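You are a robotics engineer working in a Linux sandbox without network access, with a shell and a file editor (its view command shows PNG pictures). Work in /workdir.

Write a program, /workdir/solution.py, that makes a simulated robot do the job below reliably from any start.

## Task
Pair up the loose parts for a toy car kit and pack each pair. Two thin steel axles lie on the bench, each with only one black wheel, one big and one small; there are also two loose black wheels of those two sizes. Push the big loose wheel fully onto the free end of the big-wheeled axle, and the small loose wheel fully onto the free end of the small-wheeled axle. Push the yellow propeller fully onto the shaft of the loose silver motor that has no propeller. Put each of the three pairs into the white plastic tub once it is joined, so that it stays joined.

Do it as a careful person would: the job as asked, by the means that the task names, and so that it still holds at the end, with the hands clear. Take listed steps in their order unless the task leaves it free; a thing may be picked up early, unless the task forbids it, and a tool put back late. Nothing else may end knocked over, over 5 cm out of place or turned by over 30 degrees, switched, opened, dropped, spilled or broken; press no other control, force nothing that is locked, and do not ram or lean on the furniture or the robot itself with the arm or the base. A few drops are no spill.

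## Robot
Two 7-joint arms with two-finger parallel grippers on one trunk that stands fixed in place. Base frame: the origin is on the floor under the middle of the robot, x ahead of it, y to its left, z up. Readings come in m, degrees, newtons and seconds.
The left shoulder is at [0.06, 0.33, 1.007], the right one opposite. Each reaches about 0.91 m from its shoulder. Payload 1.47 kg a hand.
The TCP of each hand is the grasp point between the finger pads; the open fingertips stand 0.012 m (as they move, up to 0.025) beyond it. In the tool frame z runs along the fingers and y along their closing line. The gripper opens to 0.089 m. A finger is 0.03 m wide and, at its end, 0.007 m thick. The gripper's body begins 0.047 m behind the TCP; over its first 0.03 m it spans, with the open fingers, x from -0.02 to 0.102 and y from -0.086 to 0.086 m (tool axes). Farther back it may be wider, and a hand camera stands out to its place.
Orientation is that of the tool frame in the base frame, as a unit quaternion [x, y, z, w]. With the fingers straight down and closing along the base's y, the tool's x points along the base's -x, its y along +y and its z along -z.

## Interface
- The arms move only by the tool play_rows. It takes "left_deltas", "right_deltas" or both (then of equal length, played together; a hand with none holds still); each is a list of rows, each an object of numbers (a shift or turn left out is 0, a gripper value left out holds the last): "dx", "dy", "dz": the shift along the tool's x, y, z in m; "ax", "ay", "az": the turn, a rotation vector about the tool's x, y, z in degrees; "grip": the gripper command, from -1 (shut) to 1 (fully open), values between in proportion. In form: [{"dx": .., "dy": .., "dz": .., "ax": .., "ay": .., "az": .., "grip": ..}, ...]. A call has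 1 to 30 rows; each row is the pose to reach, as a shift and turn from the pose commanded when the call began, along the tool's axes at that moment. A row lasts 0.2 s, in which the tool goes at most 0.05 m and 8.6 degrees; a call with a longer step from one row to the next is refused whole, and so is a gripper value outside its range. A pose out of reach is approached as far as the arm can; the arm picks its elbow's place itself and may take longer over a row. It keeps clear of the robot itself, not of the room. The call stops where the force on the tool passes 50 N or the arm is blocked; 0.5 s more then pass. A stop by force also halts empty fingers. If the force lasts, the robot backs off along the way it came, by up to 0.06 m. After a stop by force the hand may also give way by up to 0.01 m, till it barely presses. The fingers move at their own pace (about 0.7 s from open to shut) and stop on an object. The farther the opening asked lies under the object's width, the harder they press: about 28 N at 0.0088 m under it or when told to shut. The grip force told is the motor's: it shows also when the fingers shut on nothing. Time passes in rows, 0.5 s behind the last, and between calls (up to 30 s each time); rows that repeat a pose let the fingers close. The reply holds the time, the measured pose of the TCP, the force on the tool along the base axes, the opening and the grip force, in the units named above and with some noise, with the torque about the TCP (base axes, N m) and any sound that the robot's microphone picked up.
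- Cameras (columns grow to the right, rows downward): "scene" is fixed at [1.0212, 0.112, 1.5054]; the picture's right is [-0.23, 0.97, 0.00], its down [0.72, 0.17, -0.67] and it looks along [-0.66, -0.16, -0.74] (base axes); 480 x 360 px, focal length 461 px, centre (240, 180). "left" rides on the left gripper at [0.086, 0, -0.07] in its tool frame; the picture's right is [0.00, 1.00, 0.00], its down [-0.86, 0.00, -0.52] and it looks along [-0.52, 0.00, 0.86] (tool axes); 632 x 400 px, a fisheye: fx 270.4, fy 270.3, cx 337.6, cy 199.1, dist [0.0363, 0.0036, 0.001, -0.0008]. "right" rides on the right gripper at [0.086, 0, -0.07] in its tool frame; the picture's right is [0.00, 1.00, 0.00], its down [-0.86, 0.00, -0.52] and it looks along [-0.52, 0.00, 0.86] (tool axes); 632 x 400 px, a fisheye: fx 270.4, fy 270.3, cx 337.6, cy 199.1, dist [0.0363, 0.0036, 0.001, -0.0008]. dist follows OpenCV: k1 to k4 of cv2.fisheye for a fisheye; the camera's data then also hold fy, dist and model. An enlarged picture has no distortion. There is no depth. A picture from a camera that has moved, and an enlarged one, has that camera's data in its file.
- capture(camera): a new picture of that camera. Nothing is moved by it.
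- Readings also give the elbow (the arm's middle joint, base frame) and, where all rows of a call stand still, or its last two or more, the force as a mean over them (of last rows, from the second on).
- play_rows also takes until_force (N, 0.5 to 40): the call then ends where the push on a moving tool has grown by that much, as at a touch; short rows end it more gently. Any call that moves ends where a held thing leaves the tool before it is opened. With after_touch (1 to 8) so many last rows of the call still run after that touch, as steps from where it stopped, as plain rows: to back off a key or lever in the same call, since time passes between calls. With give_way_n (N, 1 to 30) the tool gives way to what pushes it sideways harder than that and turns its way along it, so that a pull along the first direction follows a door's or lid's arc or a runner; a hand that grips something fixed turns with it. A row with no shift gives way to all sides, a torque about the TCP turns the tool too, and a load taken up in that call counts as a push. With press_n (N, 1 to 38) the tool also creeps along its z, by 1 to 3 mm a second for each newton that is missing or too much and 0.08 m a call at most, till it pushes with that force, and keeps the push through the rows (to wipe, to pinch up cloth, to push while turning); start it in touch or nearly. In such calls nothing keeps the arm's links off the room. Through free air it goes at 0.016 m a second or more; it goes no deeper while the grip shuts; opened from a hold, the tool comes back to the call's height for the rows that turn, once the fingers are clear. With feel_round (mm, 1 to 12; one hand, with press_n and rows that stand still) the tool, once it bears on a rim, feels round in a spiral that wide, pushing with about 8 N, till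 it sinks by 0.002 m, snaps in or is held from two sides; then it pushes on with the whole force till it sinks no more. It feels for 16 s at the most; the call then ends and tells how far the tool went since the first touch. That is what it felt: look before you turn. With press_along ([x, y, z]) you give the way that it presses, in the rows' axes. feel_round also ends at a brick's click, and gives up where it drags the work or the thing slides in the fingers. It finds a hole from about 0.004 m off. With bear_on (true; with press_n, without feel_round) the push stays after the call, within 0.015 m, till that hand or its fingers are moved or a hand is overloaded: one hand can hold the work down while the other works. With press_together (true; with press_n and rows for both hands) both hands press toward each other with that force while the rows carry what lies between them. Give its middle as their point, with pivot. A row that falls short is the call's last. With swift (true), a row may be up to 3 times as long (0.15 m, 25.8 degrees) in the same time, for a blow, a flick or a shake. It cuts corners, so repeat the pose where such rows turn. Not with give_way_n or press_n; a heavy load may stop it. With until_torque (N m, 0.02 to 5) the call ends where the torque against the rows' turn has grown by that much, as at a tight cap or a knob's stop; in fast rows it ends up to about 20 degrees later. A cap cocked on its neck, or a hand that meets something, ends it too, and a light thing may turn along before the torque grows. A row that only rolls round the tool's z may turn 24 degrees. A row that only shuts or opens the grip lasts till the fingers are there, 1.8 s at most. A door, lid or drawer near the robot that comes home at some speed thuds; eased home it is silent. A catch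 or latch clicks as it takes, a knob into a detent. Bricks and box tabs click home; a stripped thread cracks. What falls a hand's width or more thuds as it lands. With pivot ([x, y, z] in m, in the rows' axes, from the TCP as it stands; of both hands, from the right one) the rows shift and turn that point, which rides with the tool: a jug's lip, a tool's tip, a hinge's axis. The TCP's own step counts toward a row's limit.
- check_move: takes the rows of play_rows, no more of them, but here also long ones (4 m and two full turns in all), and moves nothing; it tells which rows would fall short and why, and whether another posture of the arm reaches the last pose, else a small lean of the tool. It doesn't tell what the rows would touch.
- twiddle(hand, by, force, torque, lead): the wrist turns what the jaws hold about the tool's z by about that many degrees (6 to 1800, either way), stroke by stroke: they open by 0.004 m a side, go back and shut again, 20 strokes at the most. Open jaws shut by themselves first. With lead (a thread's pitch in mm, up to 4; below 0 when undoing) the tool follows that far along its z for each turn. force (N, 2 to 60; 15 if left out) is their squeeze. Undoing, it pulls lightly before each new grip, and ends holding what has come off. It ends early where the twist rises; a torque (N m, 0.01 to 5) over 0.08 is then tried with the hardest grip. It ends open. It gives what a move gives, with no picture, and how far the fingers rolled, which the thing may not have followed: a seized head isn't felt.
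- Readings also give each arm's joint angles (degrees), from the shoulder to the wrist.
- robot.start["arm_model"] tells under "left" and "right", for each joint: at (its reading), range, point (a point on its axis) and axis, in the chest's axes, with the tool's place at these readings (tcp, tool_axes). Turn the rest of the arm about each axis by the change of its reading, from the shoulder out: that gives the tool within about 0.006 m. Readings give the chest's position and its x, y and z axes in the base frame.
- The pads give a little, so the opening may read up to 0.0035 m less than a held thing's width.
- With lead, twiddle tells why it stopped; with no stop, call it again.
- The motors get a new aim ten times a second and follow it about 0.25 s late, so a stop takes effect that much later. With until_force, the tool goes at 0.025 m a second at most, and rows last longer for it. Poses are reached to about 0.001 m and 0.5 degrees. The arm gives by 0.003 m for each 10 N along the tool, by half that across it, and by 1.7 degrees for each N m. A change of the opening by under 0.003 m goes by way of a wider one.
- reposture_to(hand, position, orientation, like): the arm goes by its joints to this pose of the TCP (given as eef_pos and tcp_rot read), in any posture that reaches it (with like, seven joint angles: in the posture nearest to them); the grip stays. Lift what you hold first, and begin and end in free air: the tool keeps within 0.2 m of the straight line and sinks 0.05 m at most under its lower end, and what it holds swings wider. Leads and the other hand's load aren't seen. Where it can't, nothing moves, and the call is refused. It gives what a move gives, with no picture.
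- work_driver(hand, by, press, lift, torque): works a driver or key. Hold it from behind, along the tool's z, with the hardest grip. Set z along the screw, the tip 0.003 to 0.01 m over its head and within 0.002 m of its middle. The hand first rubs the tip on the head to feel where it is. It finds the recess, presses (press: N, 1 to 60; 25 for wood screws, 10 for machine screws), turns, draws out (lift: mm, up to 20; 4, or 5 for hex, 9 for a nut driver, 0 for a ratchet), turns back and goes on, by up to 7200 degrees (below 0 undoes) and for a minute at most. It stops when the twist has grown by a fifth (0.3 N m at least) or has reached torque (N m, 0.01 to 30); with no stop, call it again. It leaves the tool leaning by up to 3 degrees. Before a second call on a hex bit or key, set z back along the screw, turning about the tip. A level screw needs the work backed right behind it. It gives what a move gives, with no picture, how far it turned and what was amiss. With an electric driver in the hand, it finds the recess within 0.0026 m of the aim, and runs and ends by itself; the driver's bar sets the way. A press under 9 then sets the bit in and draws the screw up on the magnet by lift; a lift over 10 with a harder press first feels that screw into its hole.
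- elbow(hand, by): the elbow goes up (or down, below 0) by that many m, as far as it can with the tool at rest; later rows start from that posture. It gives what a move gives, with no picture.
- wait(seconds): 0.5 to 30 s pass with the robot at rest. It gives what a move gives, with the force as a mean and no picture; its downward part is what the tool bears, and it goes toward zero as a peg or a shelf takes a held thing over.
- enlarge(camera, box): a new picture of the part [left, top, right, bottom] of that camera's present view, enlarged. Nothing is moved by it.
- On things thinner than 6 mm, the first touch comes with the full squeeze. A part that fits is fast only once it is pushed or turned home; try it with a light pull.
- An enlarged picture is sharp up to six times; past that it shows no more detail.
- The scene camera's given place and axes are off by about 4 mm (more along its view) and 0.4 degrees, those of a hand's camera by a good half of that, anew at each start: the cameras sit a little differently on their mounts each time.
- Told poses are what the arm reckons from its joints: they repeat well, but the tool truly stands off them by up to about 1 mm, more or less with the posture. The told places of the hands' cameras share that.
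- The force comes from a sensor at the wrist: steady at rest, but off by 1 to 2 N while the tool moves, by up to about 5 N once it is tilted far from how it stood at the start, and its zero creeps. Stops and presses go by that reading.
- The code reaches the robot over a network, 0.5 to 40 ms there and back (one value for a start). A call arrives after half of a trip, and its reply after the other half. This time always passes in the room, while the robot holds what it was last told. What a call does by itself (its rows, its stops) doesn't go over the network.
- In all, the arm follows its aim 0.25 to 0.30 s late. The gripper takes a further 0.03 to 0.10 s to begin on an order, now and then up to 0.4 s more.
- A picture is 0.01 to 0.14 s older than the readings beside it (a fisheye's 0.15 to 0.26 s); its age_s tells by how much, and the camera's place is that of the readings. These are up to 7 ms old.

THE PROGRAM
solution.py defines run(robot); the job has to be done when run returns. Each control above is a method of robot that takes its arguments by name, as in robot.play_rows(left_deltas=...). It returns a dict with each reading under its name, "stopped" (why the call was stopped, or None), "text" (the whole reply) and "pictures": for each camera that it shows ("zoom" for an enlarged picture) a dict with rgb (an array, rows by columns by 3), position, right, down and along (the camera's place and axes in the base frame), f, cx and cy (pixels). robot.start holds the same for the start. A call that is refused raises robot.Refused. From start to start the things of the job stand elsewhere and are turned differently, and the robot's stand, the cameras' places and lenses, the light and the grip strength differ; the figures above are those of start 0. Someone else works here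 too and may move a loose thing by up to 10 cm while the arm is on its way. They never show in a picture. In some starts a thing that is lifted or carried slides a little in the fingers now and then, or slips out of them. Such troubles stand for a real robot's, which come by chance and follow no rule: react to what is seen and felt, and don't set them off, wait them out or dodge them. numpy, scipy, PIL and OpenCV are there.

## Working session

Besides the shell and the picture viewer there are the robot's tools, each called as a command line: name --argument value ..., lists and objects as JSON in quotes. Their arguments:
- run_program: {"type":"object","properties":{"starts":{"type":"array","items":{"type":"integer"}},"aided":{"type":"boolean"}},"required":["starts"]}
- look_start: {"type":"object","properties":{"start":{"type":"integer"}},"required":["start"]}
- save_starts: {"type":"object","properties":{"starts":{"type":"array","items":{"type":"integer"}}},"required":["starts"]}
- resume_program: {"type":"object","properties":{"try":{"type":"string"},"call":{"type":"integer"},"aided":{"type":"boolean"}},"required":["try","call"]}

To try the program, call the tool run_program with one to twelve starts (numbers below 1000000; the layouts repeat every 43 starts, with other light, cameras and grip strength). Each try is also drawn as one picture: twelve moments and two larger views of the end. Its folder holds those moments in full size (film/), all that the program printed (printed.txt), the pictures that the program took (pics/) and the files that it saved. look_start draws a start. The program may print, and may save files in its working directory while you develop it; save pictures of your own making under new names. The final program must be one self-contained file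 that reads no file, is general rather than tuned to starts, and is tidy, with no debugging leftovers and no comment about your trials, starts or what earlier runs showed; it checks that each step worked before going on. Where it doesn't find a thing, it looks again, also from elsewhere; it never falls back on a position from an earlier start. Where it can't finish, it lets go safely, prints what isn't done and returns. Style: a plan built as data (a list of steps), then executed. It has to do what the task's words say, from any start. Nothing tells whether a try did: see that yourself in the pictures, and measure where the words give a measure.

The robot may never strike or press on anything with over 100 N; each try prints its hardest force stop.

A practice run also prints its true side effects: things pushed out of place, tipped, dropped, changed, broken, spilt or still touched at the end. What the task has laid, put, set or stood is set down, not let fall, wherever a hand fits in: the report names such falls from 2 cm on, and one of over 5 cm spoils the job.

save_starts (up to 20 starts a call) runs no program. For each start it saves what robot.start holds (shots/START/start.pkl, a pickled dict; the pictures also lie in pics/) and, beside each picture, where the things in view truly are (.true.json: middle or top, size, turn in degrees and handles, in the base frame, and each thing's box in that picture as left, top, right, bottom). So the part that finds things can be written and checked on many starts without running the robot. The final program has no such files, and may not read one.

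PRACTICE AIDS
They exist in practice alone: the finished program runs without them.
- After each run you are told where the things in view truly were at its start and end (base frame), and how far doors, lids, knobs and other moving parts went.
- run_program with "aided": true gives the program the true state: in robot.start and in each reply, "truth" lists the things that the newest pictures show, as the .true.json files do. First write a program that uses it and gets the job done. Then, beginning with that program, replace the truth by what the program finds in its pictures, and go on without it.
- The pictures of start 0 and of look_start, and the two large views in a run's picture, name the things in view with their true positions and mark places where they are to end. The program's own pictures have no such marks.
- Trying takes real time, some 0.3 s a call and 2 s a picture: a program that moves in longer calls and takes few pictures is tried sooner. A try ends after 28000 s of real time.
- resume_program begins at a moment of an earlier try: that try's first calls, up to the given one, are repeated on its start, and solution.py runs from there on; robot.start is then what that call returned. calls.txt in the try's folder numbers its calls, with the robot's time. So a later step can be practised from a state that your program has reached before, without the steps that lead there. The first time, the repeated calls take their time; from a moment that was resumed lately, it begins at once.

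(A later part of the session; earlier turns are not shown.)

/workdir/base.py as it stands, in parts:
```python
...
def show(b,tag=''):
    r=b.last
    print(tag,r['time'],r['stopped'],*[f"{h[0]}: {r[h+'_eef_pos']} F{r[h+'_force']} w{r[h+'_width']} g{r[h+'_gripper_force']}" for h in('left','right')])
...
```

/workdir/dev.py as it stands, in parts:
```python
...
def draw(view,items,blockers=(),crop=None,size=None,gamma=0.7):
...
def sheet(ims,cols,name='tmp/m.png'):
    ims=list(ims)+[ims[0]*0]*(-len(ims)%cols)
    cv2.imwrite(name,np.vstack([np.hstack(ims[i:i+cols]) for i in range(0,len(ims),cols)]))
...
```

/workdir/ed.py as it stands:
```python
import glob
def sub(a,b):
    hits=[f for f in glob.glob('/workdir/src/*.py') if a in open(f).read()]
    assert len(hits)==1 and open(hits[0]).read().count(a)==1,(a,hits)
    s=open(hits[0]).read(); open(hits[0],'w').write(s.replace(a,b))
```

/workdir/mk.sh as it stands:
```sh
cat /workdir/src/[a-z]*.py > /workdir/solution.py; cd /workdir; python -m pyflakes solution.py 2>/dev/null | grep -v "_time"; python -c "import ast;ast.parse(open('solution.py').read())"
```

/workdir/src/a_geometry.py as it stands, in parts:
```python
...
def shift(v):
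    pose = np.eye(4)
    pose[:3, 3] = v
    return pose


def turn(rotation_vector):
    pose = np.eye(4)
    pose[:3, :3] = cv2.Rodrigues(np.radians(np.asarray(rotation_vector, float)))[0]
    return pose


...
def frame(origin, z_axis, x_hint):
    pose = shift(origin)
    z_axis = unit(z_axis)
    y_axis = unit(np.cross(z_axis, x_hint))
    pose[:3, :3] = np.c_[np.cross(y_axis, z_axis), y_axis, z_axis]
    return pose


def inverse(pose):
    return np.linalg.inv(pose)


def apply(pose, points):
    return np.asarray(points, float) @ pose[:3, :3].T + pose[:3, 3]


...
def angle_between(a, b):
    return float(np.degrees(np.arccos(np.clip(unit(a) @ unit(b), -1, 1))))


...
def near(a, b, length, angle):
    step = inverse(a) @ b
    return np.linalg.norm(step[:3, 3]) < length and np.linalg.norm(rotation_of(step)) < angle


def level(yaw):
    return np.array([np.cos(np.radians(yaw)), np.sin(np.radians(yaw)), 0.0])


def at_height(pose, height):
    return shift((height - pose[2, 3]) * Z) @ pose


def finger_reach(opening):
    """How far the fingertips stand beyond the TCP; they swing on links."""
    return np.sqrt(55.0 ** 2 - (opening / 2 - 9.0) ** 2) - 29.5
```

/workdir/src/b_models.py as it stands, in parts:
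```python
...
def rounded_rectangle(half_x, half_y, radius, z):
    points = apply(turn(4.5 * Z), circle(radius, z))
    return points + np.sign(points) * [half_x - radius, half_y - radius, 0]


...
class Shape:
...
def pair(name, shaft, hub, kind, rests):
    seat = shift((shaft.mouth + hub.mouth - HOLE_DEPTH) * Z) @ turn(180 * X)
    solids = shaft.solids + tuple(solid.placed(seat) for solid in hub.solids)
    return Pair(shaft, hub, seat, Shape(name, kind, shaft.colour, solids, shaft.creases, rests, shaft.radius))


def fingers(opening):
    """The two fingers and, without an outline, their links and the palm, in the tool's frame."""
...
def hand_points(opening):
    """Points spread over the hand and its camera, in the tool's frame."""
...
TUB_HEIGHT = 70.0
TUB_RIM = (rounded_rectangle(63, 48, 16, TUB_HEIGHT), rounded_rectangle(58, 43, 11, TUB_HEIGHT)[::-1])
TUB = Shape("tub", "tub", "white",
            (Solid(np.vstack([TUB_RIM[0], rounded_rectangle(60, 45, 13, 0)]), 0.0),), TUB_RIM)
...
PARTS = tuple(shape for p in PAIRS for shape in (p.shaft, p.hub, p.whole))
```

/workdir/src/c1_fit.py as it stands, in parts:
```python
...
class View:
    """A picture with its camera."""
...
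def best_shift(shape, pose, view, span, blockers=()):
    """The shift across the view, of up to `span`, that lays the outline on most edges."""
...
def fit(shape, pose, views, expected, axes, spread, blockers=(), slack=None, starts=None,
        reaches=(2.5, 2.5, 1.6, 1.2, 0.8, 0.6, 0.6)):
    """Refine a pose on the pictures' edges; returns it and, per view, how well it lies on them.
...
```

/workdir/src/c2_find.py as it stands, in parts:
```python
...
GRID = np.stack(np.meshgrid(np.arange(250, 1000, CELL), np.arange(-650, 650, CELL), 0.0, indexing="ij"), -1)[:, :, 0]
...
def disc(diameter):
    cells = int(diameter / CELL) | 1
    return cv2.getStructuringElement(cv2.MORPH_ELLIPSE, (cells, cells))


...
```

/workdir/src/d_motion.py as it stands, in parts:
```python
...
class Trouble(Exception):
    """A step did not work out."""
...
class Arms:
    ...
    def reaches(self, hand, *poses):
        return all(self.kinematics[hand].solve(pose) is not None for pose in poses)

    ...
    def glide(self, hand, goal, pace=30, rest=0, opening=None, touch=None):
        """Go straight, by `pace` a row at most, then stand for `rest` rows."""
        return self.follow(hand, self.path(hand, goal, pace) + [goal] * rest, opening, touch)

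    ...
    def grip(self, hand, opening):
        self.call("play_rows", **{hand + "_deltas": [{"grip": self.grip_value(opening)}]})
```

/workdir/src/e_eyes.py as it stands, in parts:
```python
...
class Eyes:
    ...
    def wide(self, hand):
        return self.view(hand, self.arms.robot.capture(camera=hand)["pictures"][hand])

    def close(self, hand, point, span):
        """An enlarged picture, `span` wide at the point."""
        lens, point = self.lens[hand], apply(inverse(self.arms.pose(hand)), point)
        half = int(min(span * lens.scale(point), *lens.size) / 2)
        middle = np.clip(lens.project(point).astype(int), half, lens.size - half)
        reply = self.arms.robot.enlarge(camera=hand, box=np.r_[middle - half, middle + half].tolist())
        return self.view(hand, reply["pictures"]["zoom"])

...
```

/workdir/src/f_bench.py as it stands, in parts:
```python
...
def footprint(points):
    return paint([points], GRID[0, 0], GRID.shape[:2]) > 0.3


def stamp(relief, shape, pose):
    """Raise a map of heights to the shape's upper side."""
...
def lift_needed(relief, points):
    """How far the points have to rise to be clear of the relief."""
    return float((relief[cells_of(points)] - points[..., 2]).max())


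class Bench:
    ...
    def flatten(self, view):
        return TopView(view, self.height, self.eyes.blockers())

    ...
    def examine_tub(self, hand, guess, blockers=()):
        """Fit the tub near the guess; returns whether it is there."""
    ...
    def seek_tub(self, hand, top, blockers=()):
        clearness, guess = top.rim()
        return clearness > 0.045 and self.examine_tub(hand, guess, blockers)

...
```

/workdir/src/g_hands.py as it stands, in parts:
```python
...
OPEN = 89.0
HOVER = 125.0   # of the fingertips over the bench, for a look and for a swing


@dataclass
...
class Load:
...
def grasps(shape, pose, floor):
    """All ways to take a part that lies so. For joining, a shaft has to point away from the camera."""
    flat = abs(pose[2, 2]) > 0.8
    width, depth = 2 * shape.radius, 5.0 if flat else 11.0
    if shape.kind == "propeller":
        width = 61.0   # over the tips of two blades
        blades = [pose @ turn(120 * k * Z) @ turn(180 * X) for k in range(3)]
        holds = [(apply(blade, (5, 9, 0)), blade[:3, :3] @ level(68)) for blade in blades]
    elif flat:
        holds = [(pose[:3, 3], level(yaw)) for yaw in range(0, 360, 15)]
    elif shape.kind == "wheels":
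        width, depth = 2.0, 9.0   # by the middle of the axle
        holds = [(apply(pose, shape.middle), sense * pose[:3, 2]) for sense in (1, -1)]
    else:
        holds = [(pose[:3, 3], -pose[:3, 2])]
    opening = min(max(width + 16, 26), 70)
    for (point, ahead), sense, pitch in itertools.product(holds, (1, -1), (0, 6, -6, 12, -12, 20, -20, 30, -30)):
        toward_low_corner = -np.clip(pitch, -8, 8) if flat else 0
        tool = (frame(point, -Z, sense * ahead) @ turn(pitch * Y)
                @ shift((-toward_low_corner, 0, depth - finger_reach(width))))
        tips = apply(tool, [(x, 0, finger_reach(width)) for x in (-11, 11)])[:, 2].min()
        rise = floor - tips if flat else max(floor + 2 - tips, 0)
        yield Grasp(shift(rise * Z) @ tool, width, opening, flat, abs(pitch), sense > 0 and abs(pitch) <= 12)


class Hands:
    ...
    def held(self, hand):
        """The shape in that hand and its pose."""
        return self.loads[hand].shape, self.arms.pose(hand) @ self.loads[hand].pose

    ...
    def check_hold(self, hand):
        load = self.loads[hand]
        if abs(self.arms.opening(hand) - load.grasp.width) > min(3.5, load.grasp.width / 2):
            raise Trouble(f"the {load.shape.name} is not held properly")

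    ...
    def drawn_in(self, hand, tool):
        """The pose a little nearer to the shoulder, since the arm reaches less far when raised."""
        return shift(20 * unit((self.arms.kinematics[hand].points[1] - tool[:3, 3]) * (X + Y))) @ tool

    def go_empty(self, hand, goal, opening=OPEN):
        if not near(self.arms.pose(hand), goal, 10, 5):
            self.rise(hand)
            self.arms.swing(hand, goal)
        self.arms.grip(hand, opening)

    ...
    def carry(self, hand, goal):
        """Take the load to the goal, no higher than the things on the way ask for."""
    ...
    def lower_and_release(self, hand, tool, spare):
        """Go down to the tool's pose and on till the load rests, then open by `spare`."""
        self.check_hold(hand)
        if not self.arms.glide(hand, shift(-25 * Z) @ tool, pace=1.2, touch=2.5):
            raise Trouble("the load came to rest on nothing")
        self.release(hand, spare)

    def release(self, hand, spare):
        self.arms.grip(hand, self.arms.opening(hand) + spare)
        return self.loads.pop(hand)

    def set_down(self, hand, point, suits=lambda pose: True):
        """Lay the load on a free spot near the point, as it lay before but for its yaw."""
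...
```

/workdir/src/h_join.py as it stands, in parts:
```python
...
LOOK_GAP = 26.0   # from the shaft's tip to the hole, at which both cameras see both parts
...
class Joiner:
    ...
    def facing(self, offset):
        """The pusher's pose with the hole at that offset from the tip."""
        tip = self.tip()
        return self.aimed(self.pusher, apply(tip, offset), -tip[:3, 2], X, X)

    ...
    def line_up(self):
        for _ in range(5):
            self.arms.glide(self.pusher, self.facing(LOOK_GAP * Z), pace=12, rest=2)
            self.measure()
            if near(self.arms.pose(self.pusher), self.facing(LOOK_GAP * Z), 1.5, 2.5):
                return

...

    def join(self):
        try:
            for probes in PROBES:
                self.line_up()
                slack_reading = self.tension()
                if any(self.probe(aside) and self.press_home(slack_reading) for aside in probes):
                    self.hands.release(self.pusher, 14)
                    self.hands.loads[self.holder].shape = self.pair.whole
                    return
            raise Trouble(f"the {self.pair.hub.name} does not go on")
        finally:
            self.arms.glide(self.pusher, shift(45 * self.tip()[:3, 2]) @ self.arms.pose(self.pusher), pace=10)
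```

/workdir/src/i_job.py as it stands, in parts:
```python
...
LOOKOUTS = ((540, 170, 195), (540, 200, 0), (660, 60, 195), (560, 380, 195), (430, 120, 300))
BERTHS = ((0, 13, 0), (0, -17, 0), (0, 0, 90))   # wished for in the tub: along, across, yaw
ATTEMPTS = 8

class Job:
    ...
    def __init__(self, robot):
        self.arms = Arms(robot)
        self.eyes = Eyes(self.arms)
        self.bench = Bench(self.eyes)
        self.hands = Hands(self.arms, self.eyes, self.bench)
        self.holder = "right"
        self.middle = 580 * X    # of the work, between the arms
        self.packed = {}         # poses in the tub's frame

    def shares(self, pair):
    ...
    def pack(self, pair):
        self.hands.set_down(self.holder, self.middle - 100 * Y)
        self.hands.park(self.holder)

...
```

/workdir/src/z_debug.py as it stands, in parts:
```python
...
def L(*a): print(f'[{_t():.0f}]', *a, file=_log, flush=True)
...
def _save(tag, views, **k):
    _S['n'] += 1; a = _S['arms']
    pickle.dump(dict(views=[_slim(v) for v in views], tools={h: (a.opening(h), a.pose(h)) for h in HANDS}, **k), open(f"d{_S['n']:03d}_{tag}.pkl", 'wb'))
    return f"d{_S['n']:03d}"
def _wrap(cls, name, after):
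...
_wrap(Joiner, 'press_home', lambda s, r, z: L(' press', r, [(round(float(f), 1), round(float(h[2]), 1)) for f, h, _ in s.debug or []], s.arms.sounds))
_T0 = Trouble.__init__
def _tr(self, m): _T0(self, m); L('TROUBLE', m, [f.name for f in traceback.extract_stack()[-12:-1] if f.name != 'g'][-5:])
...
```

```bash
cd /workdir && cat >> dev.py <<'E'
SH={s.name:s for s in PARTS+(TUB,)}
def load(run,n):
    f=glob.glob(f'/workdir/runs/{run}/d{n:03d}_*.pkl')[0]; d=pickle.load(open(f,'rb'))
    d['views']=[View(cv2.imdecode(v[0],1),*v[1:]) for v in d['views']]
    d['bl']=[(fingers(w),p) for w,p in d['tools'].values()]
    d['items']=[(SH[n],p) for n,p in d.get('items',[])]
    return d
E
cat > show.py <<'E'
from dev import *
# show.py cols size run:n ...
ims=[]
for a in sys.argv[3:]:
    run,ns=a.split(':')
    for n in ns.split(','):
        d=load(run,int(n))
        for v in d['views']: ims.append(draw(v,d['items'],d['bl'],size=int(sys.argv[2]),gamma=.6))
sheet(ims,int(sys.argv[1]))
E
python - <<'E'
from dev import *
for n in (13,14,19,20,21,22,29,30):
    d=load('014_start1',n); print(n,[ (p[:3,3],p[:3,2]) for w,p in d['tools'].values()], [apply(inverse(d['tools'][h][1]),v.eye) for h,v in zip(('right','left'),d['views'])])
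E
python show.py 3 520 014_start1:21,30,14; grep -n "" runs/014_start1/calls.txt | sed -n 112,128p | cut -c1-150
```

```text
13 [(array([555.6,  89.8, 883.8]), array([-0.02, -0.82, -0.57])), (array([555.1, -10.6, 830.5]), array([ 0.  ,  0.57, -0.82]))] [array([ 82.84,   0.39, -67.11]), array([ 82.35,   0.18, -70.59])]
14 [(array([554.1,  90.6, 885. ]), array([ 0.01, -0.82, -0.58])), (array([555.1, -10.5, 830.4]), array([ 0.  ,  0.57, -0.82]))] [array([ 82.86,   0.39, -67.25]), array([ 82.54,   0.37, -71.02])]
19 [(array([604.8,  91.5, 896.3]), array([ 0.03, -0.81, -0.59])), (array([604.9, -11.1, 843. ]), array([-0.  ,  0.59, -0.81]))] [array([ 82.9 ,   0.5 , -67.23]), array([ 82.56,   0.07, -70.58])]
20 [(array([606.9,  87.3, 898.4]), array([-0.02, -0.79, -0.61])), (array([604.9, -10.9, 843. ]), array([-0.  ,  0.59, -0.81]))] [array([ 82.98,   0.51, -67.29]), array([ 82.23,   0.22, -70.63])]
21 [(array([605.6,  88.2, 899.5]), array([ 0.04, -0.79, -0.61])), (array([604.8, -11. , 843. ]), array([-0.  ,  0.59, -0.81]))] [array([ 82.98,   0.51, -67.29]), array([ 82.65,   0.52, -70.57])]
22 [(array([605.4,  90.3, 899.6]), array([ 0.01, -0.8 , -0.6 ])), (array([604.8, -11.1, 843. ]), array([-0.  ,  0.59, -0.81]))] [array([ 82.9 ,   0.5 , -67.23]), array([ 82.44,   0.13, -70.6 ])]
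29 [(array([664.6,  36. , 868.8]), array([ 0.01, -0.82, -0.58])), (array([654.7, -35.4, 834.6]), array([-0.  ,  0.57, -0.82]))] [array([ 83.16,   0.25, -66.97]), array([ 82.25,   0.03, -70.66])]
30 [(array([666.4,  36. , 868.2]), array([-0.01, -0.84, -0.54])), (array([654.7, -35.4, 834.6]), array([-0.  ,  0.57, -0.82]))] [array([ 83.16,   0.25, -66.97]), array([ 82.71,   0.19, -70.64])]
112:112 162.7 s play_rows
113:113 163.6 s play_rows
114:114 165.4 s play_rows
115:115 165.4 s enlarge
116:116 165.4 s enlarge
117:117 166.8 s play_rows
118:118 166.8 s enlarge
119:119 166.9 s enlarge
120:120 168.2 s play_rows
121:121 168.2 s enlarge
122:122 168.3 s enlarge
123:123 169.6 s play_rows
124:124 169.6 s enlarge
125:125 169.7 s enlarge
126:126 171.2 s play_rows
127:127 172.0 s play_rows
128:128 172.7 s play_rows
```

View /workdir/tmp/m.png

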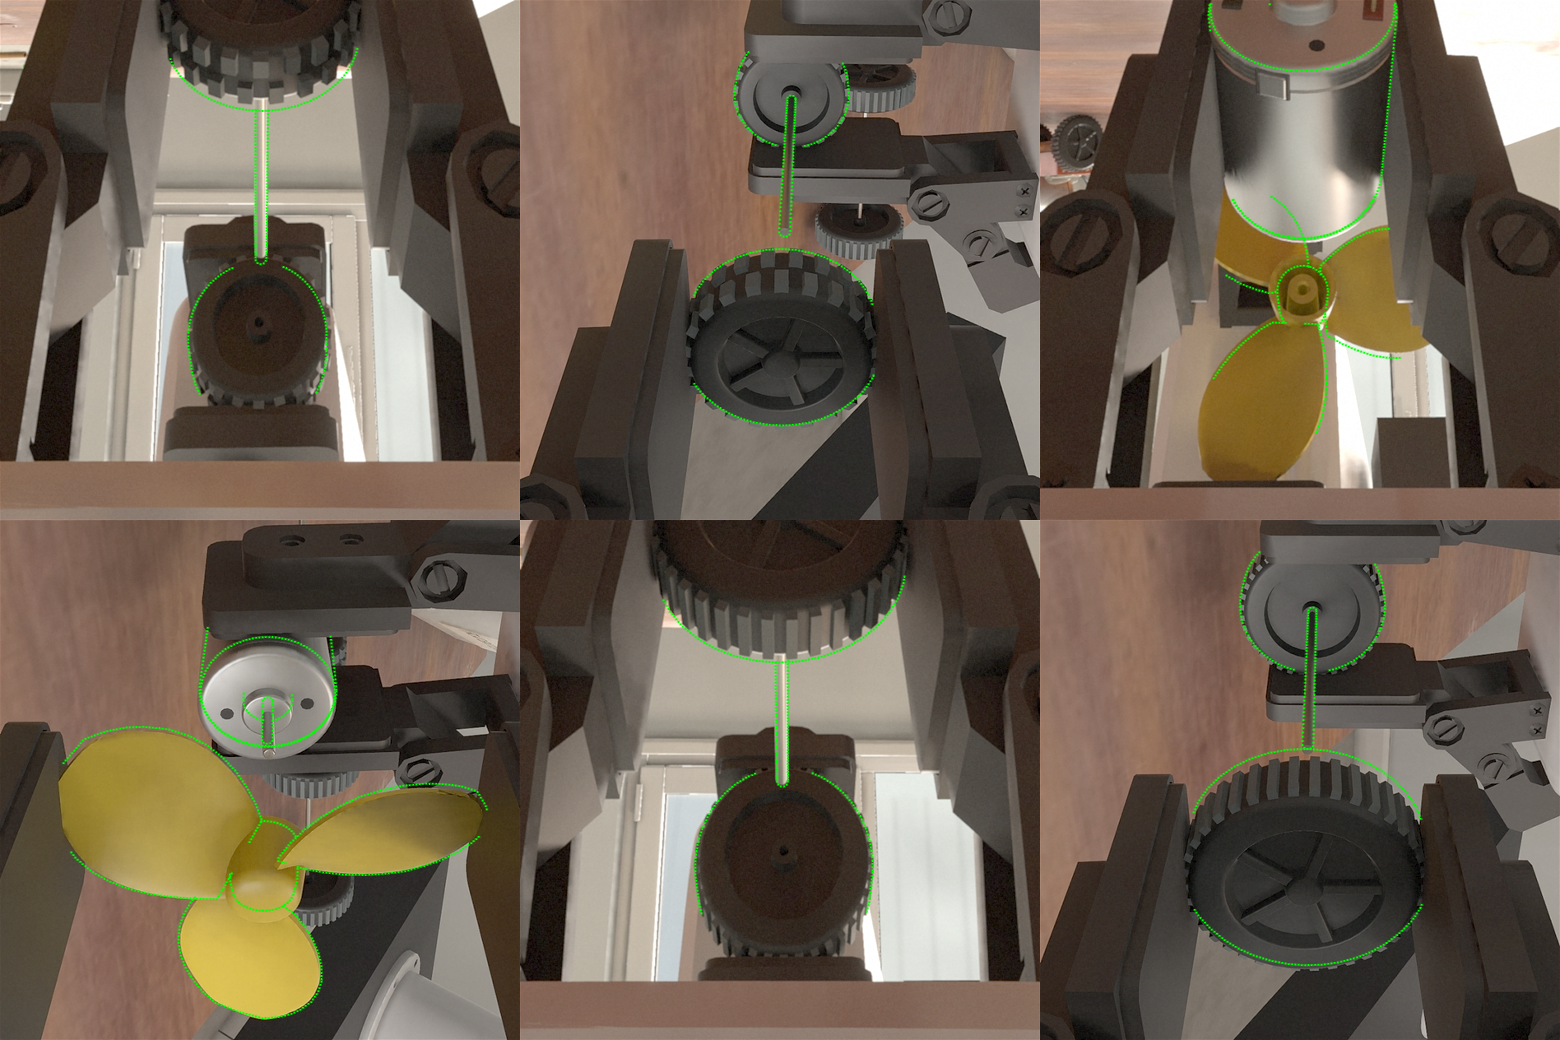

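```bash
cd /workdir && cat > src/h2_pack.py <<'E'
# ------------------------------------------------------------------- packing

BERTHS = ((0, 14, 0), (0, -18, 0), (0, 0, 90))   # wished for in the tub: along, across, yaw
LET_GO = 7.0                                     # how far the fingers open in the tub


class Packer:
    """Lays the joined pairs into the tub."""

    def __init__(self, hands):
        self.hands, self.arms, self.eyes, self.bench = hands, hands.arms, hands.eyes, hands.bench
        self.contents = {}   # poses in the tub's frame

    def relief(self):
        tub = self.bench.places[TUB]
        relief = np.full(GRID.shape[:2], self.bench.height + TUB_HEIGHT, np.float32)
        relief[footprint(apply(tub, TUB_RIM[1]))] = self.bench.height + TUB_HEIGHT / 2
        relief[footprint(apply(tub, TUB_FLOOR))] = self.bench.height + TUB_FLOOR[0, 2]
        for shape, pose in self.contents.items():
            stamp(relief, shape, tub @ pose)
        return cv2.dilate(relief, disc(4))

    def berth(self, hand):
        """The tool's pose that brings the load deepest into the tub."""
        load, relief = self.hands.loads[hand], self.relief()
        middle = apply(load.pose, load.shape.middle)
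        bulk = np.vstack([self.hands.bulk(hand), hand_points(round(load.grasp.width + LET_GO))])
        *wish, yaw = BERTHS[len(self.contents)]
        options = []
        for sense, lean in itertools.product((1, -1), (0, 6, -6, 12, -12)):
            centred = frame(np.zeros(3), -Z, sense * level(yaw)) @ turn(lean * X) @ shift(-middle)
            for spot in itertools.product(range(-16, 17, 2), range(-22, 23, 2)):
                tool = self.bench.places[TUB] @ shift((*spot, 0)) @ centred
                lift = lift_needed(relief, apply(tool, bulk))
                cost = lift + 0.2 * np.linalg.norm(np.subtract(spot, wish)) + 0.1 * abs(lean) - tool[0, 0]
                options.append((cost, shift(lift * Z) @ tool))
        barred = []
        for _, tool in sorted(options, key=lambda option: option[0]):
            if not any(near(tool, other, 25, 3) for other in barred):
                if self.arms.reaches(hand, tool, self.above(tool)):
                    return tool
                barred.append(tool)
        raise Trouble("the tub is out of reach")

    def above(self, tool):
        return at_height(tool, self.bench.height + TUB_HEIGHT + 65)

    def pack(self, hand):
        self.hands.carry(hand, self.above(self.berth(hand)))
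        blockers = [self.hands.held(hand)]
        if not (self.bench.examine_tub(hand, self.bench.places.pop(TUB), blockers)
                or self.bench.seek_tub(hand, self.bench.flatten(self.eyes.wide(hand)), blockers)):
            raise Trouble("the tub is no longer where it was")
        tool = self.berth(hand)
        self.hands.carry(hand, self.above(tool))
        if self.arms.glide(hand, shift(16 * Z) @ tool, pace=3, touch=3):
            raise Trouble("the hand met something on the way into the tub")
        load = self.hands.lower_and_release(hand, tool, LET_GO)
        self.contents[load.shape] = inverse(self.bench.places[TUB]) @ self.arms.pose(hand) @ load.pose
        self.debug = tool, self.arms.pose(hand), self.contents[load.shape]
        self.arms.glide(hand, self.above(tool), pace=8)

    def check(self, hand, shape):
        """Look into the tub, to see that the pair lies there in one piece, and where."""
        tub, ahead = self.bench.places[TUB], self.arms.pose(hand)[:3, 0]
        self.hands.go_empty(hand, self.hands.drawn_in(hand, frame(apply(tub, 165 * Z) - 60 * X, -Z, X)))
        view, laid = self.eyes.close(hand, apply(tub, 20 * Z), 140), tub @ self.contents[shape]
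        blockers = self.eyes.blockers()
        start = shift(best_shift(shape, laid, view, 30, blockers)) @ laid
        pose, support = fit(shape, start, [view], start, np.eye(4), (5, 5, 4, 10, 10, 10), blockers)
        self.debug = view, pose, support, laid
        if support[0] > 0.4:
            self.contents[shape] = inverse(tub) @ pose


E
python - <<'E'
from ed import sub
sub('''TUB = Shape("tub"''','''TUB_FLOOR = rounded_rectangle(55, 40, 11, 2.5)
TUB = Shape("tub"''')
sub('''        self.release(hand, spare)

''','''        return self.release(hand, spare)

''')
sub('''BERTHS = ((0, 13, 0), (0, -17, 0), (0, 0, 90))   # wished for in the tub: along, across, yaw
''','')
sub('''        self.packed = {}         # poses in the tub's frame
''','')
sub('''        self.holder = "right"
''','''        self.packer = Packer(self.hands)
        self.holder = "right"
''')
sub('''        self.hands.set_down(self.holder, self.middle - 100 * Y)
''','''        self.packer.pack(self.holder)
        self.packer.check(self.holder, pair.whole)
''')
sub('''                    self.hands.release(self.pusher, 14)
                    self.hands.loads[self.holder].shape = self.pair.whole
                    return
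''','''                    self.hand_over()
                    return
''')
sub('''    def join(self):
        try:''','''    def hand_over(self):
        """Leave the pair to the holder. It moves on to an axle's middle, to be slim enough for the tub."""
        hand, whole = self.holder, self.pair.whole
        tool, shaft, hub = self.arms.pose(hand), self.hands.held(hand)[1], self.hands.held(self.pusher)[1]
        pose, grasp = frame(shaft[:3, 3], shaft[:3, 2], hub[:3, 0]), self.hands.loads[hand].grasp
        if whole.kind == "wheels":
            self.arms.grip(hand, grasp.width + 12)
            tool[:3, 3] = apply(pose, whole.middle) + (ROD_DEPTH - finger_reach(ROD)) * tool[:3, 2]
            self.arms.glide(hand, tool, pace=8)
            self.arms.grip(hand, 0)
            grasp.width = ROD
        self.hands.loads[hand] = Load(whole, inverse(tool) @ pose, grasp)
        self.hands.check_hold(hand)
        self.hands.release(self.pusher, 16)

    def join(self):
        try:''')
sub('width, depth = 2.0, 9.0   # by the middle of the axle','width, depth = ROD, ROD_DEPTH')
sub('''HOVER = 125.0   # of the fingertips over the bench, for a look and for a swing
''','''HOVER = 125.0                # of the fingertips over the bench, for a look and for a swing
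ROD, ROD_DEPTH = 2.0, 9.0    # an axle's thickness, and how far from the fingertips it is held
''')
sub('self.facing(LOOK_GAP * Z), pace=12, rest=2)','self.facing(LOOK_GAP * Z), pace=12, rest=4)')
sub('''_T0 = Trouble''','''_wrap(Packer, 'pack', lambda s, r, h: L('pack', r or '', s.debug and ('plan z', round(s.debug[0][2, 3], 1), 'stop z', round(s.debug[1][2, 3], 1), 'lean', round(angle_between(s.debug[0][:3, 2], -Z)), 'in tub', apply(s.debug[2], list(s.contents)[-1].middle))))
_wrap(Packer, 'check', lambda s, r, h, sh: L('check', r or '', s.debug and (_save('check', [s.debug[0]], items=[(sh.name, s.debug[1])], laid=s.debug[3], tub=s.bench.places[TUB]), s.debug[2], apply(s.contents[sh], sh.middle))))
_T0 = Trouble''')
E
sh mk.sh
```

```text
(no output)
```

run_program --starts '[2,4,6,7]' --aided true

```text
start 2: the program ran to its end; ended at 445 s after 316 calls; force stops 0; side effects: none; picture: runs/015_start2/film.png
truly, at the start (base frame, m): big wheel set middle [0.598, 0.15, 0.798], turned -90.0 degrees; tub for flat batteries middle [0.606, -0.212, 0.815], turned 156.0 degrees; small wheel set middle [0.647, -0.05, 0.794], turned -90.0 degrees; can motor middle [0.637, 0.27, 0.794], turned -90.0 degrees; big pull-off wheel middle [0.54, 0.03, 0.785], turned -90.0 degrees; small pull-off wheel middle [0.54, 0.25, 0.785], turned -90.0 degrees
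truly, at the end (base frame, m): big wheel set middle [0.6, -0.233, 0.8], turned 75.0 degrees; tub for flat batteries middle [0.604, -0.214, 0.815], turned 156.0 degrees; small wheel set middle [0.606, -0.189, 0.796], turned 68.0 degrees; can motor middle [0.605, -0.219, 0.807], turned -21.0 degrees; yellow propeller middle [0.592, -0.237, 0.822], turned 2.0 degrees; big pull-off wheel middle [0.566, -0.224, 0.8], turned -104.0 degrees; small pull-off wheel middle [0.574, -0.176, 0.796], turned -112.0 degrees
truly, parts that move: pink car propeller turns from 0 (shut) to 360 (open) degrees: -0 at the start, -0 to -0 on the way, -0 at the end; tester needle turns from 0 (shut) to 80 (open) degrees: 0 at the start, 0 to 0 on the way, 0 at the end; red switch rocker turns from -12 (shut) to 12 (open) degrees: -12 at the start, -12 to -12 on the way, -12 at the end; battery test key slides from 0 (shut) to 3 (open) mm: -0 at the start, -0 to -0 on the way, -0 at the end; kitchen scale tare button slides from 0 (shut) to 2 (open) mm: -0 at the start, -0 to -0 on the way, -0 at the end; front car wheels turns from 0 (shut) to 360 (open) degrees: -0.1 at the start, -0.1 to -0.1 on the way, -0.1 at the end; rear car wheels turns from 0 (shut) to 360 (open) degrees: -0.1 at the start, -0.1 to -0.1 on the way, -0.1 at the end; wired switch rocker turns from -12 (shut) to 12 (open) degrees: -12 at the start, -12 to -12 on the way, -12 at the end
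packed the big wheel pair
packed the small wheel pair
packed the motor with propeller

start 4: the program ran to its end; ended at 335 s after 244 calls; force stops 0; side effects: none; picture: runs/015_start4/film.png
truly, at the start (base frame, m): big wheel set middle [0.598, 0.1, 0.798], turned -90.0 degrees; tub for flat batteries middle [0.542, -0.256, 0.815], turned -19.0 degrees; small wheel set middle [0.647, -0.1, 0.794], turned -90.0 degrees; can motor middle [0.637, 0.22, 0.794], turned -90.0 degrees; small pull-off wheel middle [0.54, 0.2, 0.785], turned -90.0 degrees; big pull-off wheel middle [0.54, -0.02, 0.785], turned -90.0 degrees
truly, at the end (base frame, m): big wheel set middle [0.53, -0.271, 0.8], turned 77.0 degrees; tub for flat batteries middle [0.544, -0.254, 0.815], turned -19.0 degrees; small wheel set middle [0.647, -0.1, 0.794], turned -90.0 degrees; can motor middle [0.534, -0.242, 0.802], turned -99.0 degrees; big pull-off wheel middle [0.496, -0.264, 0.8], turned -103.0 degrees; yellow propeller middle [0.511, -0.231, 0.808], turned -85.0 degrees; small pull-off wheel middle [0.54, 0.2, 0.785], turned -90.0 degrees; kitchen scale tare button middle [0.779, -0.29, 0.799], slid to -0.0 (shut 0.0, open 0.002); battery clip middle [0.803, 0.399, 0.806], turned -139.0 degrees
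truly, parts that move: pink car propeller turns from 0 (shut) to 360 (open) degrees: -0 at the start, -0 to -0 on the way, -0 at the end; front car wheels turns from 0 (shut) to 360 (open) degrees: -0.1 at the start, -0.1 to -0.1 on the way, -0.1 at the end; rear car wheels turns from 0 (shut) to 360 (open) degrees: -0.1 at the start, -0.1 to -0.1 on the way, -0.1 at the end; battery test key slides from 0 (shut) to 3 (open) mm: -0 at the start, -0 to -0 on the way, -0 at the end; tester needle turns from 0 (shut) to 80 (open) degrees: 0 at the start, 0 to 0 on the way, 0 at the end; red switch rocker turns from -12 (shut) to 12 (open) degrees: -12 at the start, -12 to -12 on the way, -12 at the end; kitchen scale tare button slides from 0 (shut) to 2 (open) mm: -0 at the start, -0 to -0 on the way, -0 at the end; wired switch rocker turns from -12 (shut) to 12 (open) degrees: -12 at the start, -12 to -12 on the way, -12 at the end
packed the big wheel pair
small wheel pair: the small loose wheel is no longer where it was
small wheel pair: the small loose wheel is no longer where it was
small wheel pair: the small loose wheel is no longer where it was
NOT DONE: the small wheel pair (the small loose wheel is no longer where it was)
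packed the motor with propeller

start 6: the program ran to its end; ended at 505 s after 314 calls; force stops 0; side effects: flat tub was pushed out of place; wheel set is still touched; flat tub is still touched; picture: runs/015_start6/film.png
truly, at the start (base frame, m): big wheel set middle [0.548, 0.1, 0.798], turned -90.0 degrees; tub for flat batteries middle [0.605, -0.296, 0.815], turned 111.0 degrees; small wheel set middle [0.597, -0.1, 0.794], turned -90.0 degrees; can motor middle [0.587, 0.22, 0.794], turned -90.0 degrees; small pull-off wheel middle [0.49, 0.2, 0.785], turned -90.0 degrees; big pull-off wheel middle [0.49, -0.02, 0.785], turned -90.0 degrees
truly, at the end (base frame, m): big wheel set middle [0.381, -0.392, 0.986], turned 3.0 degrees; tub for flat batteries middle [0.378, -0.389, 1.002], turned 91.0 degrees; small wheel set middle [0.401, -0.376, 0.977], turned -179.0 degrees; can motor middle [0.539, 0.016, 0.794], turned -90.0 degrees; small pull-off wheel middle [0.402, -0.41, 0.977], turned 0.0 degrees; kitchen scale tare button middle [0.729, -0.29, 0.799], slid to -0.0 (shut 0.0, open 0.002); battery clip middle [0.753, 0.399, 0.806], turned -139.0 degrees; front car wheels middle [0.754, 0.387, 0.794], turned to -0.1 degrees (shut 0.0, open 360.0); yellow propeller middle [0.612, 0.096, 0.785], turned -131.0 degrees; fan car middle [0.774, 0.367, 0.82], turned -139.0 degrees; rear car wheels middle [0.784, 0.36, 0.798], turned to -0.1 degrees (shut 0.0, open 360.0); wired switch rocker middle [0.776, 0.47, 0.793], turned to -12.0 degrees (shut -12.0, open 12.0); wired rocker switch middle [0.777, 0.468, 0.787], turned -151.0 degrees; pink car propeller middle [0.81, 0.341, 0.831], turned to -0.0 degrees (shut 0.0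, open 360.0)
truly, parts that move: battery test key slides from 0 (shut) to 3 (open) mm: -0 at the start, -0 to -0 on the way, -0 at the end; pink car propeller turns from 0 (shut) to 360 (open) degrees: -0 at the start, -0 to -0 on the way, -0 at the end; front car wheels turns from 0 (shut) to 360 (open) degrees: -0.1 at the start, -0.1 to -0.1 on the way, -0.1 at the end; rear car wheels turns from 0 (shut) to 360 (open) degrees: -0.1 at the start, -0.1 to -0.1 on the way, -0.1 at the end; red switch rocker turns from -12 (shut) to 12 (open) degrees: -12 at the start, -12 to -12 on the way, -12 at the end; tester needle turns from 0 (shut) to 80 (open) degrees: 0 at the start, 0 to 0 on the way, 0 at the end; kitchen scale tare button slides from 0 (shut) to 2 (open) mm: -0 at the start, -0 to -0 on the way, -0 at the end; wired switch rocker turns from -12 (shut) to 12 (open) degrees: -12 at the start, -12 to -12 on the way, -12 at the end
packed the big wheel pair
packed the small wheel pair
motor with propeller: stopped in row 10 (left hand): the held thing left the tool; the commanded pose is now the measured one
motor with propeller: a pose is out of the left arm's reach
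motor with propeller: a pose is out of the left arm's reach
NOT DONE: the motor with propeller (a pose is out of the left arm's reach)

start 7: the program ran to its end; ended at 402 s after 277 calls; force stops 0; side effects: none; picture: runs/015_start7/film.png
truly, at the start (base frame, m): big wheel set middle [0.598, 0.05, 0.798], turned -90.0 degrees; tub for flat batteries middle [0.563, -0.247, 0.815], turned -173.0 degrees; small wheel set middle [0.647, -0.15, 0.794], turned -90.0 degrees; can motor middle [0.637, 0.17, 0.794], turned -90.0 degrees; small pull-off wheel middle [0.54, 0.15, 0.785], turned -90.0 degrees; big pull-off wheel middle [0.54, -0.07, 0.785], turned -90.0 degrees
truly, at the end (base frame, m): big wheel set middle [0.567, -0.233, 0.8], turned 101.0 degrees; tub for flat batteries middle [0.562, -0.251, 0.815], turned -174.0 degrees; small wheel set middle [0.647, -0.15, 0.794], turned -90.0 degrees; can motor middle [0.577, -0.264, 0.803], turned 126.0 degrees; big pull-off wheel middle [0.533, -0.24, 0.8], turned -79.0 degrees; yellow propeller middle [0.597, -0.252, 0.816], turned 83.0 degrees; small pull-off wheel middle [0.54, 0.15, 0.785], turned -90.0 degrees; kitchen scale tare button middle [0.779, -0.34, 0.799], slid to -0.0 (shut 0.0, open 0.002); battery clip middle [0.803, 0.349, 0.806], turned -139.0 degrees
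truly, parts that move: red switch rocker turns from -12 (shut) to 12 (open) degrees: -12 at the start, -12 to -12 on the way, -12 at the end; front car wheels turns from 0 (shut) to 360 (open) degrees: -0.1 at the start, -0.1 to -0.1 on the way, -0.1 at the end; pink car propeller turns from 0 (shut) to 360 (open) degrees: -0 at the start, -0 to -0 on the way, -0 at the end; rear car wheels turns from 0 (shut) to 360 (open) degrees: -0.1 at the start, -0.1 to -0.1 on the way, -0.1 at the end; battery test key slides from 0 (shut) to 3 (open) mm: -0 at the start, -0 to -0 on the way, -0 at the end; kitchen scale tare button slides from 0 (shut) to 2 (open) mm: -0 at the start, -0 to -0 on the way, -0 at the end; tester needle turns from 0 (shut) to 80 (open) degrees: 0 at the start, 0 to 0 on the way, 0 at the end; wired switch rocker turns from -12 (shut) to 12 (open) degrees: -12 at the start, -12 to -12 on the way, -12 at the end
packed the big wheel pair
small wheel pair: the fingers met something on the way down
small wheel pair: the fingers met something on the way down
small wheel pair: the fingers met something on the way down
NOT DONE: the small wheel pair (the fingers met something on the way down)
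motor with propeller: a move was refused: it found no way there; nothing moved
packed the motor with propeller
```

```bash
cd /workdir && cat > lg.sh <<'E'
# lg.sh run [grep pattern]
sed -e 's/array//g; s/; the commanded pose[^[]*got//; s/the force on the tool changed by as much as was asked/touch/; s/  */ /g; s/\[ /[/g; s/np.float64//g' runs/$1/log.txt | grep -E "${2:-.}" | cut -c1-${3:-200}
E
for s in 2 6; do echo == $s; sh lg.sh 015_start$s 'take|pack|check|TROUB|probe|tub|meet|down'; done; echo == 4;  sh lg.sh 015_start4 'small loo|pack|check|TROUB|probe' | tail -n +4; echo == 7;  sh lg.sh 015_start7 'take|pack|check|TROUB|probe'
```

```text
== 2
[19] tub d008 True [605.14 -210.61 784.39] 156.4 [0.81]
[41] take left big loose wheel ('d010', ([542.67, 28.76, 786.96]), ([0.93])) w 36.0 bench 780.9 (0, ([1., 0.]), ([-0.5 , 0. , 17.32]))
[60] take right big-wheeled axle ('d012', ([568.02, 150.84, 798.23]), ([0.9])) w 35.6 bench 780.9 (0, ([-1., -0.]), ([-0.3 , 0. , 12.65]))
[73] meet [605.72 74.92 868.02]
[85] probe [0. 0.] False (True, ([0.7 , -0.42, -2.11]), [])
[90] probe [0.8 0. ] False (True, ([0.57, 0.33, -2.3 ]), [])
[94] probe [0.4 0.69] False (True, ([-0.26, 0.66, -2.38]), [])
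[99] probe [-0.4 0.69] False (True, ([-0.18, 0.63, -2.33]), [])
[105] probe [-0.8 0. ] True (True, ([-0.62, -0.1 , -7.37]), ['snap'])
[128] tub d016 True [605.46 -211.61 780.77] 156.3 [0.89]
[145] pack ('plan z', (817.4), 'stop z', (819.5), 'lean', 0, 'in tub', ([-0.51, 5.86, 22.81]))
[148] check ('d017', ([0.82]), ([0.37, 7.04, 22.18]))
[168] take left small loose wheel ('d019', ([543.32, 248.69, 786.9 ]), ([0.91])) w 28.8 bench 781.0 (0, ([1., 0.]), ([-0.28, 0. , 18.62]))
[185] take right small-wheeled axle ('d021', ([617.55, -49.07, 795.89]), ([0.87])) w 28.8 bench 781.0 (0, ([-1. , -0.01]), ([-0.42, 0. , 14.7 ]))
[198] meet [605.63 75.15 857.66]
[213] probe [0. 0.] False (True, ([0.29, 0.23, -1.59]), [])
[218] probe [0.8 0. ] False (True, ([1.15, 0.08, -1.77]), [])
[223] probe [0.4 0.69] False (True, ([-0.31, 1.46, -1.76]), [])
[227] probe [-0.4 0.69] False (True, ([0.25, 0.3 , -1.13]), [])
[233] probe [-0.8 0. ] True (True, ([-0.66, -0.1 , -6.58]), [])
[243] probe [-0.4 -0.69] True (True, ([-0.3 , 0.06, -5.24]), [])
[252] probe [0.4 -0.69] False (True, ([1.1 , -0.36, -1.67]), [])
[267] probe [0. 0.] True (True, ([0.39, -0.38, -5.97]), ['snap'])
[291] tub d032 True [604.99 -211.64 780.66] 156.3 [0.93]
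[309] pack ('plan z', (822.5), 'stop z', (816.4), 'lean', 12, 'in tub', ([11.68, -22.67, 20.17]))
[314] check ('d033', ([0.75]), ([14.55, -21.07, 19.49]))
[331] take left motor ('d035', ([642.98, 268.83, 794.41]), ([0.81])) w 27.2 bench 781.0 (0, ([1. , 0.01]), ([-0.44, 0. , 13.67]))
[339] set down left [580.1 -1.6 808.4]
[362] take left propeller ('d037', ([682.5 , 49.22, 786.75]), ([0.83])) w 61.2 bench 781.2 (0, ([0.69, 0.72]), ([-10.23, -1.26, 13.94]))
[380] take right motor ('d039', ([577.69, -1.51, 795.19]), ([0.84])) w 27.2 bench 781.2 (0, ([1., 0.]), ([-0.05, 0. , 13.83]))
[389] meet [605.46 49.86 844.37]
[400] probe [0. 0.] True (True, ([-0.25, -0.39, -6.79]), ['snap'])
[422] tub d042 True [603.81 -214.1 781.04] 156.1 [0.86]
[437] pack ('plan z', (840.3), 'stop z', (834.5), 'lean', 0, 'in tub', ([-0.35, 3.7 , 40.94]))
[440] check ('d043', ([0.35]), ([-0.35, 3.7 , 40.94]))
== 6
[19] tub d009 True [599.72 -291.92 786.55] 111.7 [0.48]
[40] take left big loose wheel ('d011', ([491.57, -18.95, 785.61]), ([0.91])) w 36.0 bench 779.6 (0, ([1., 0.]), ([0.3 , 0. , 17.34]))
[61] take right big-wheeled axle ('d013', ([519.33, 98.71, 797.74]), ([0.91])) w 35.7 bench 779.6 (0, ([-1., -0.]), ([-0.21, 0. , 13.52]))
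[75] meet [555.1 -0.23 859.17]
[84] probe [0. 0.] True (True, ([-0.09, -0.05, -5.15]), ['snap'])
[107] tub d016 True [604.9 -296.15 779.76] 111.2 [0.6]
[124] pack ('plan z', (816.2), 'stop z', (817.5), 'lean', 0, 'in tub', ([-0.13, 6.36, 21.82]))
[128] check ('d017', ([0.78]), ([-1.2 , 6.34, 21.35]))
[148] take left small loose wheel ('d019', ([492.14, 201.07, 786.08]), ([0.9])) w 28.8 bench 779.5 (0, ([1., 0.]), ([-0.23, 0. , 18.47]))
[164] take right small-wheeled axle ('d021', ([568.37, -100.81, 795.52]), ([0.91])) w 28.8 bench 779.5 (0, ([-1., -0.]), ([-0.07, 0. , 15.33]))
[179] meet [555.3 0.08 855.67]
[191] probe [0. 0.] True (True, ([0.16, 0.7 , -4.83]), [])
[201] probe [0.8 0. ] True (True, ([1.11, 0.07, -4.85]), [])
[210] probe [0.4 0.69] True (True, ([0.78, 0.87, -4.87]), [])
[220] probe [-0.4 0.69] True (True, ([-0.21, 0.92, -5.21]), [])
[230] probe [-0.8 0. ] True (True, ([-1.23, -0.54, -5.35]), [])
[239] probe [-0.4 -0.69] True (True, ([-0.18, -0.84, -5.16]), [])
[263] tub d025 True [602.27 -298.13 780.04] 110.8 [0.91]
[288] pack ('plan z', (827.9), 'stop z', (813.6), 'lean', 12, 'in tub', ([9.51, -22.41, 18.02]))
[298] check ('d026', ([0.01]), ([9.51, -22.41, 18.02]))
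[321] take left motor ('d028', ([592.25, 220.84, 793.77]), ([0.85])) w 27.3 bench 779.5 (0, ([1., 0.]), ([-0.46, 0. , 14.07]))
[330] set down left [544.2 15.3 807.8]
[360] take left propeller ('d030', ([630.13, 1.56, 785.23]), ([0.84])) w 61.1 bench 779.1 (0, ([0.69, 0.72]), ([-9.95, -1.26, 13.9 ]))
[364] TROUBLE stopped in row 10 (left hand): the held thing left the tool; the commanded pose is now the measured one ['run', 'carry_out', 'pick_up', 'carry', 'follow']
[399] tub d035 False [394.27 220.02 779.17] 90.0 [0.17]
[421] tub d036 False [824.13 28.76 779.28] 178.1 [0.32]
[433] tub d039 False [783.55 4.43 778.93] 90.0 [0.18]
[440] TROUBLE a pose is out of the left arm's reach ['carry_out', 'find', 'go_empty', 'swing', 'posture']
[466] tub d045 False [393.81 219.01 779.1 ] 89.9 [0.17]
[487] tub d046 False [823.96 28.67 779.45] 178.0 [0.33]
[505] TROUBLE a pose is out of the left arm's reach ['carry_out', 'find', 'go_empty', 'swing', 'posture']
== 4
[80] probe [0. 0.] False (True, ([0.83, 0.44, 0.22]), [])
[85] probe [0.8 0. ] False (True, ([0.91, 0.4 , 0.49]), [])
[90] probe [0.4 0.69] False (True, ([0.61, 1.23, 0.29]), [])
[94] probe [-0.4 0.69] False (True, ([-0.89, 0.13, 0.5 ]), [])
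[99] probe [-0.8 0. ] False (True, ([-0.52, 0.4 , 0.4 ]), [])
[104] probe [-0.4 -0.69] True (True, ([0.15, -0.58, -4.34]), ['snap'])
[146] pack ('plan z', (815.9), 'stop z', (817.3), 'lean', 0, 'in tub', ([-0.09, 5.98, 21.85]))
[150] check ('d016', ([0.8]), ([1.43, 5.91, 22.39]))
[158] see d017 [539. 201.] [] None [('big wheel', 474, 0.24), ('small loo', 447, 0.99)]
[158] TROUBLE the small loose wheel is no longer where it was ['run', 'carry_out', 'pick_up', 'take', 'confirm']
[158] take left small loose wheel RAISED None w 88.8 bench 779.3 None
[166] see d018 [541. 202.] [('small loose wheel', ([539. , 200.9, 784.4]), ([0.01, -0.02, -1. ]))] [0.82] [('small loo', 435, 0.99), ('big-wheel', 384, 0.8)]
[166] see d019 [625. -109.] [('small-wheeled axle', ([616.9, -99.5, 793.8]), ([1. , -0.01, -0.01]))] [0.63] [('small-whe', 449, 0.98), ('small loo', 404, 0.97)]
[166] see d022 [800. 84.] [] [0.26] [('small loo', 278, 0.79), ('small-whe', 267, 0.75)]
[183] see d024 [539. 201.] [] None [('big wheel', 473, 0.24), ('small loo', 448, 0.99)]
[183] TROUBLE the small loose wheel is no longer where it was ['run', 'carry_out', 'pick_up', 'take', 'confirm']
[183] take left small loose wheel RAISED None w 88.8 bench 779.3 None
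[192] see d025 [541. 202.] [('small loose wheel', ([539.2, 200.8, 784.5]), ([0.02, -0.03, -1. ]))] [0.82] [('small loo', 433, 0.99), ('big-wheel', 380, 0.8)]
[192] see d026 [625. -110.] [('small-wheeled axle', ([617. , -99.8, 793.9]), ([1. , -0.01, -0.01]))] [0.63] [('small-whe', 449, 0.97), ('small loo', 402, 0.97)]
[208] see d031 [539. 201.] [] None [('big wheel', 474, 0.23), ('small loo', 448, 0.99)]
[208] TROUBLE the small loose wheel is no longer where it was ['run', 'carry_out', 'pick_up', 'take', 'confirm']
[208] take left small loose wheel RAISED None w 88.8 bench 779.3 None
[292] probe [0. 0.] True (True, ([-0.24, -0.23, -4.7 ]), ['snap'])
[327] pack ('plan z', (836.8), 'stop z', (829.3), 'lean', 0, 'in tub', ([3.36, -11.42, 38.9 ]))
[331] check ('d041', ([0.35]), ([3.36, -11.42, 38.9 ]))
== 7
[38] take left big loose wheel ('d009', ([538.22, -70.65, 784.06]), ([0.93])) w 35.9 bench 779.8 (0, ([1., 0.]), ([0.14, 0. , 17.73]))
[58] take right big-wheeled axle ('d011', ([568.48, 50.55, 797.61]), ([0.9])) w 35.6 bench 779.8 (0, ([-1., -0.]), ([-0.18, 0. , 13.45]))
[84] probe [0. 0.] True (True, ([-0.29, 0.28, -3.99]), ['snap'])
[123] pack ('plan z', (816.3), 'stop z', (819.7), 'lean', 0, 'in tub', ([0.39, 6.19, 23.74]))
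[127] check ('d015', ([0.76]), ([-0.59, 6.57, 23.16]))
[142] TROUBLE the fingers met something on the way down ['run', 'carry_out', 'bring_near', 'take', 'descend']
[142] take right small-wheeled axle RAISED ('d017', ([618.5 , -148.86, 795.19]), ([0.85])) w 43.9 bench 779.8 None
[178] TROUBLE the fingers met something on the way down ['run', 'carry_out', 'bring_near', 'take', 'descend']
[178] take right small-wheeled axle RAISED ('d024', ([618.61, -148.56, 795.3 ]), ([0.79])) w 43.9 bench 779.8 None
[217] TROUBLE the fingers met something on the way down ['run', 'carry_out', 'bring_near', 'take', 'descend']
[217] take right small-wheeled axle RAISED ('d031', ([618.47, -148.96, 795.02]), ([0.81])) w 43.9 bench 779.8 None
[231] take left motor ('d033', ([639.7 , 169.43, 792.84]), ([0.84])) w 27.3 bench 779.8 (0, ([1. , 0.01]), ([-0.43, 0. , 13.39]))
[245] TROUBLE a move was refused: it found no way there; nothing moved ['pick_up', 'take', 'go_empty', 'swing', 'call']
[245] take left propeller RAISED None w 88.9 bench 779.8 None
[284] take left propeller ('d040', ([679.48, -50.35, 784.47]), ([0.82])) w 61.6 bench 779.7 (0, ([-0.97, 0.23]), ([-10.32, -1.26, 14.01]))
[305] take right motor ('d042', ([583.08, -1.23, 793.96]), ([0.79])) w 27.3 bench 779.7 (0, ([1., -0.]), ([0.29, -0. , 14.54]))
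[324] probe [0. 0.] False (True, ([1.18, 0.97, 1.3 ]), [])
[328] probe [0.8 0. ] False (True, ([1.57, -0.45, 1.1 ]), [])
[333] probe [0.4 0.69] False (True, ([0.42, 1.42, 1.29]), [])
[337] probe [-0.4 0.69] False (True, ([0.16, 1.31, 1.03]), [])
[343] probe [-0.8 0. ] True (True, ([-0.24, -0.31, -6.45]), ['snap'])
[391] pack ('plan z', (839.9), 'stop z', (831.9), 'lean', 12, 'in tub', ([0.17, -9.66, 39.97]))
[398] check ('d046', ([0.23]), ([0.17, -9.66, 39.97]))
```

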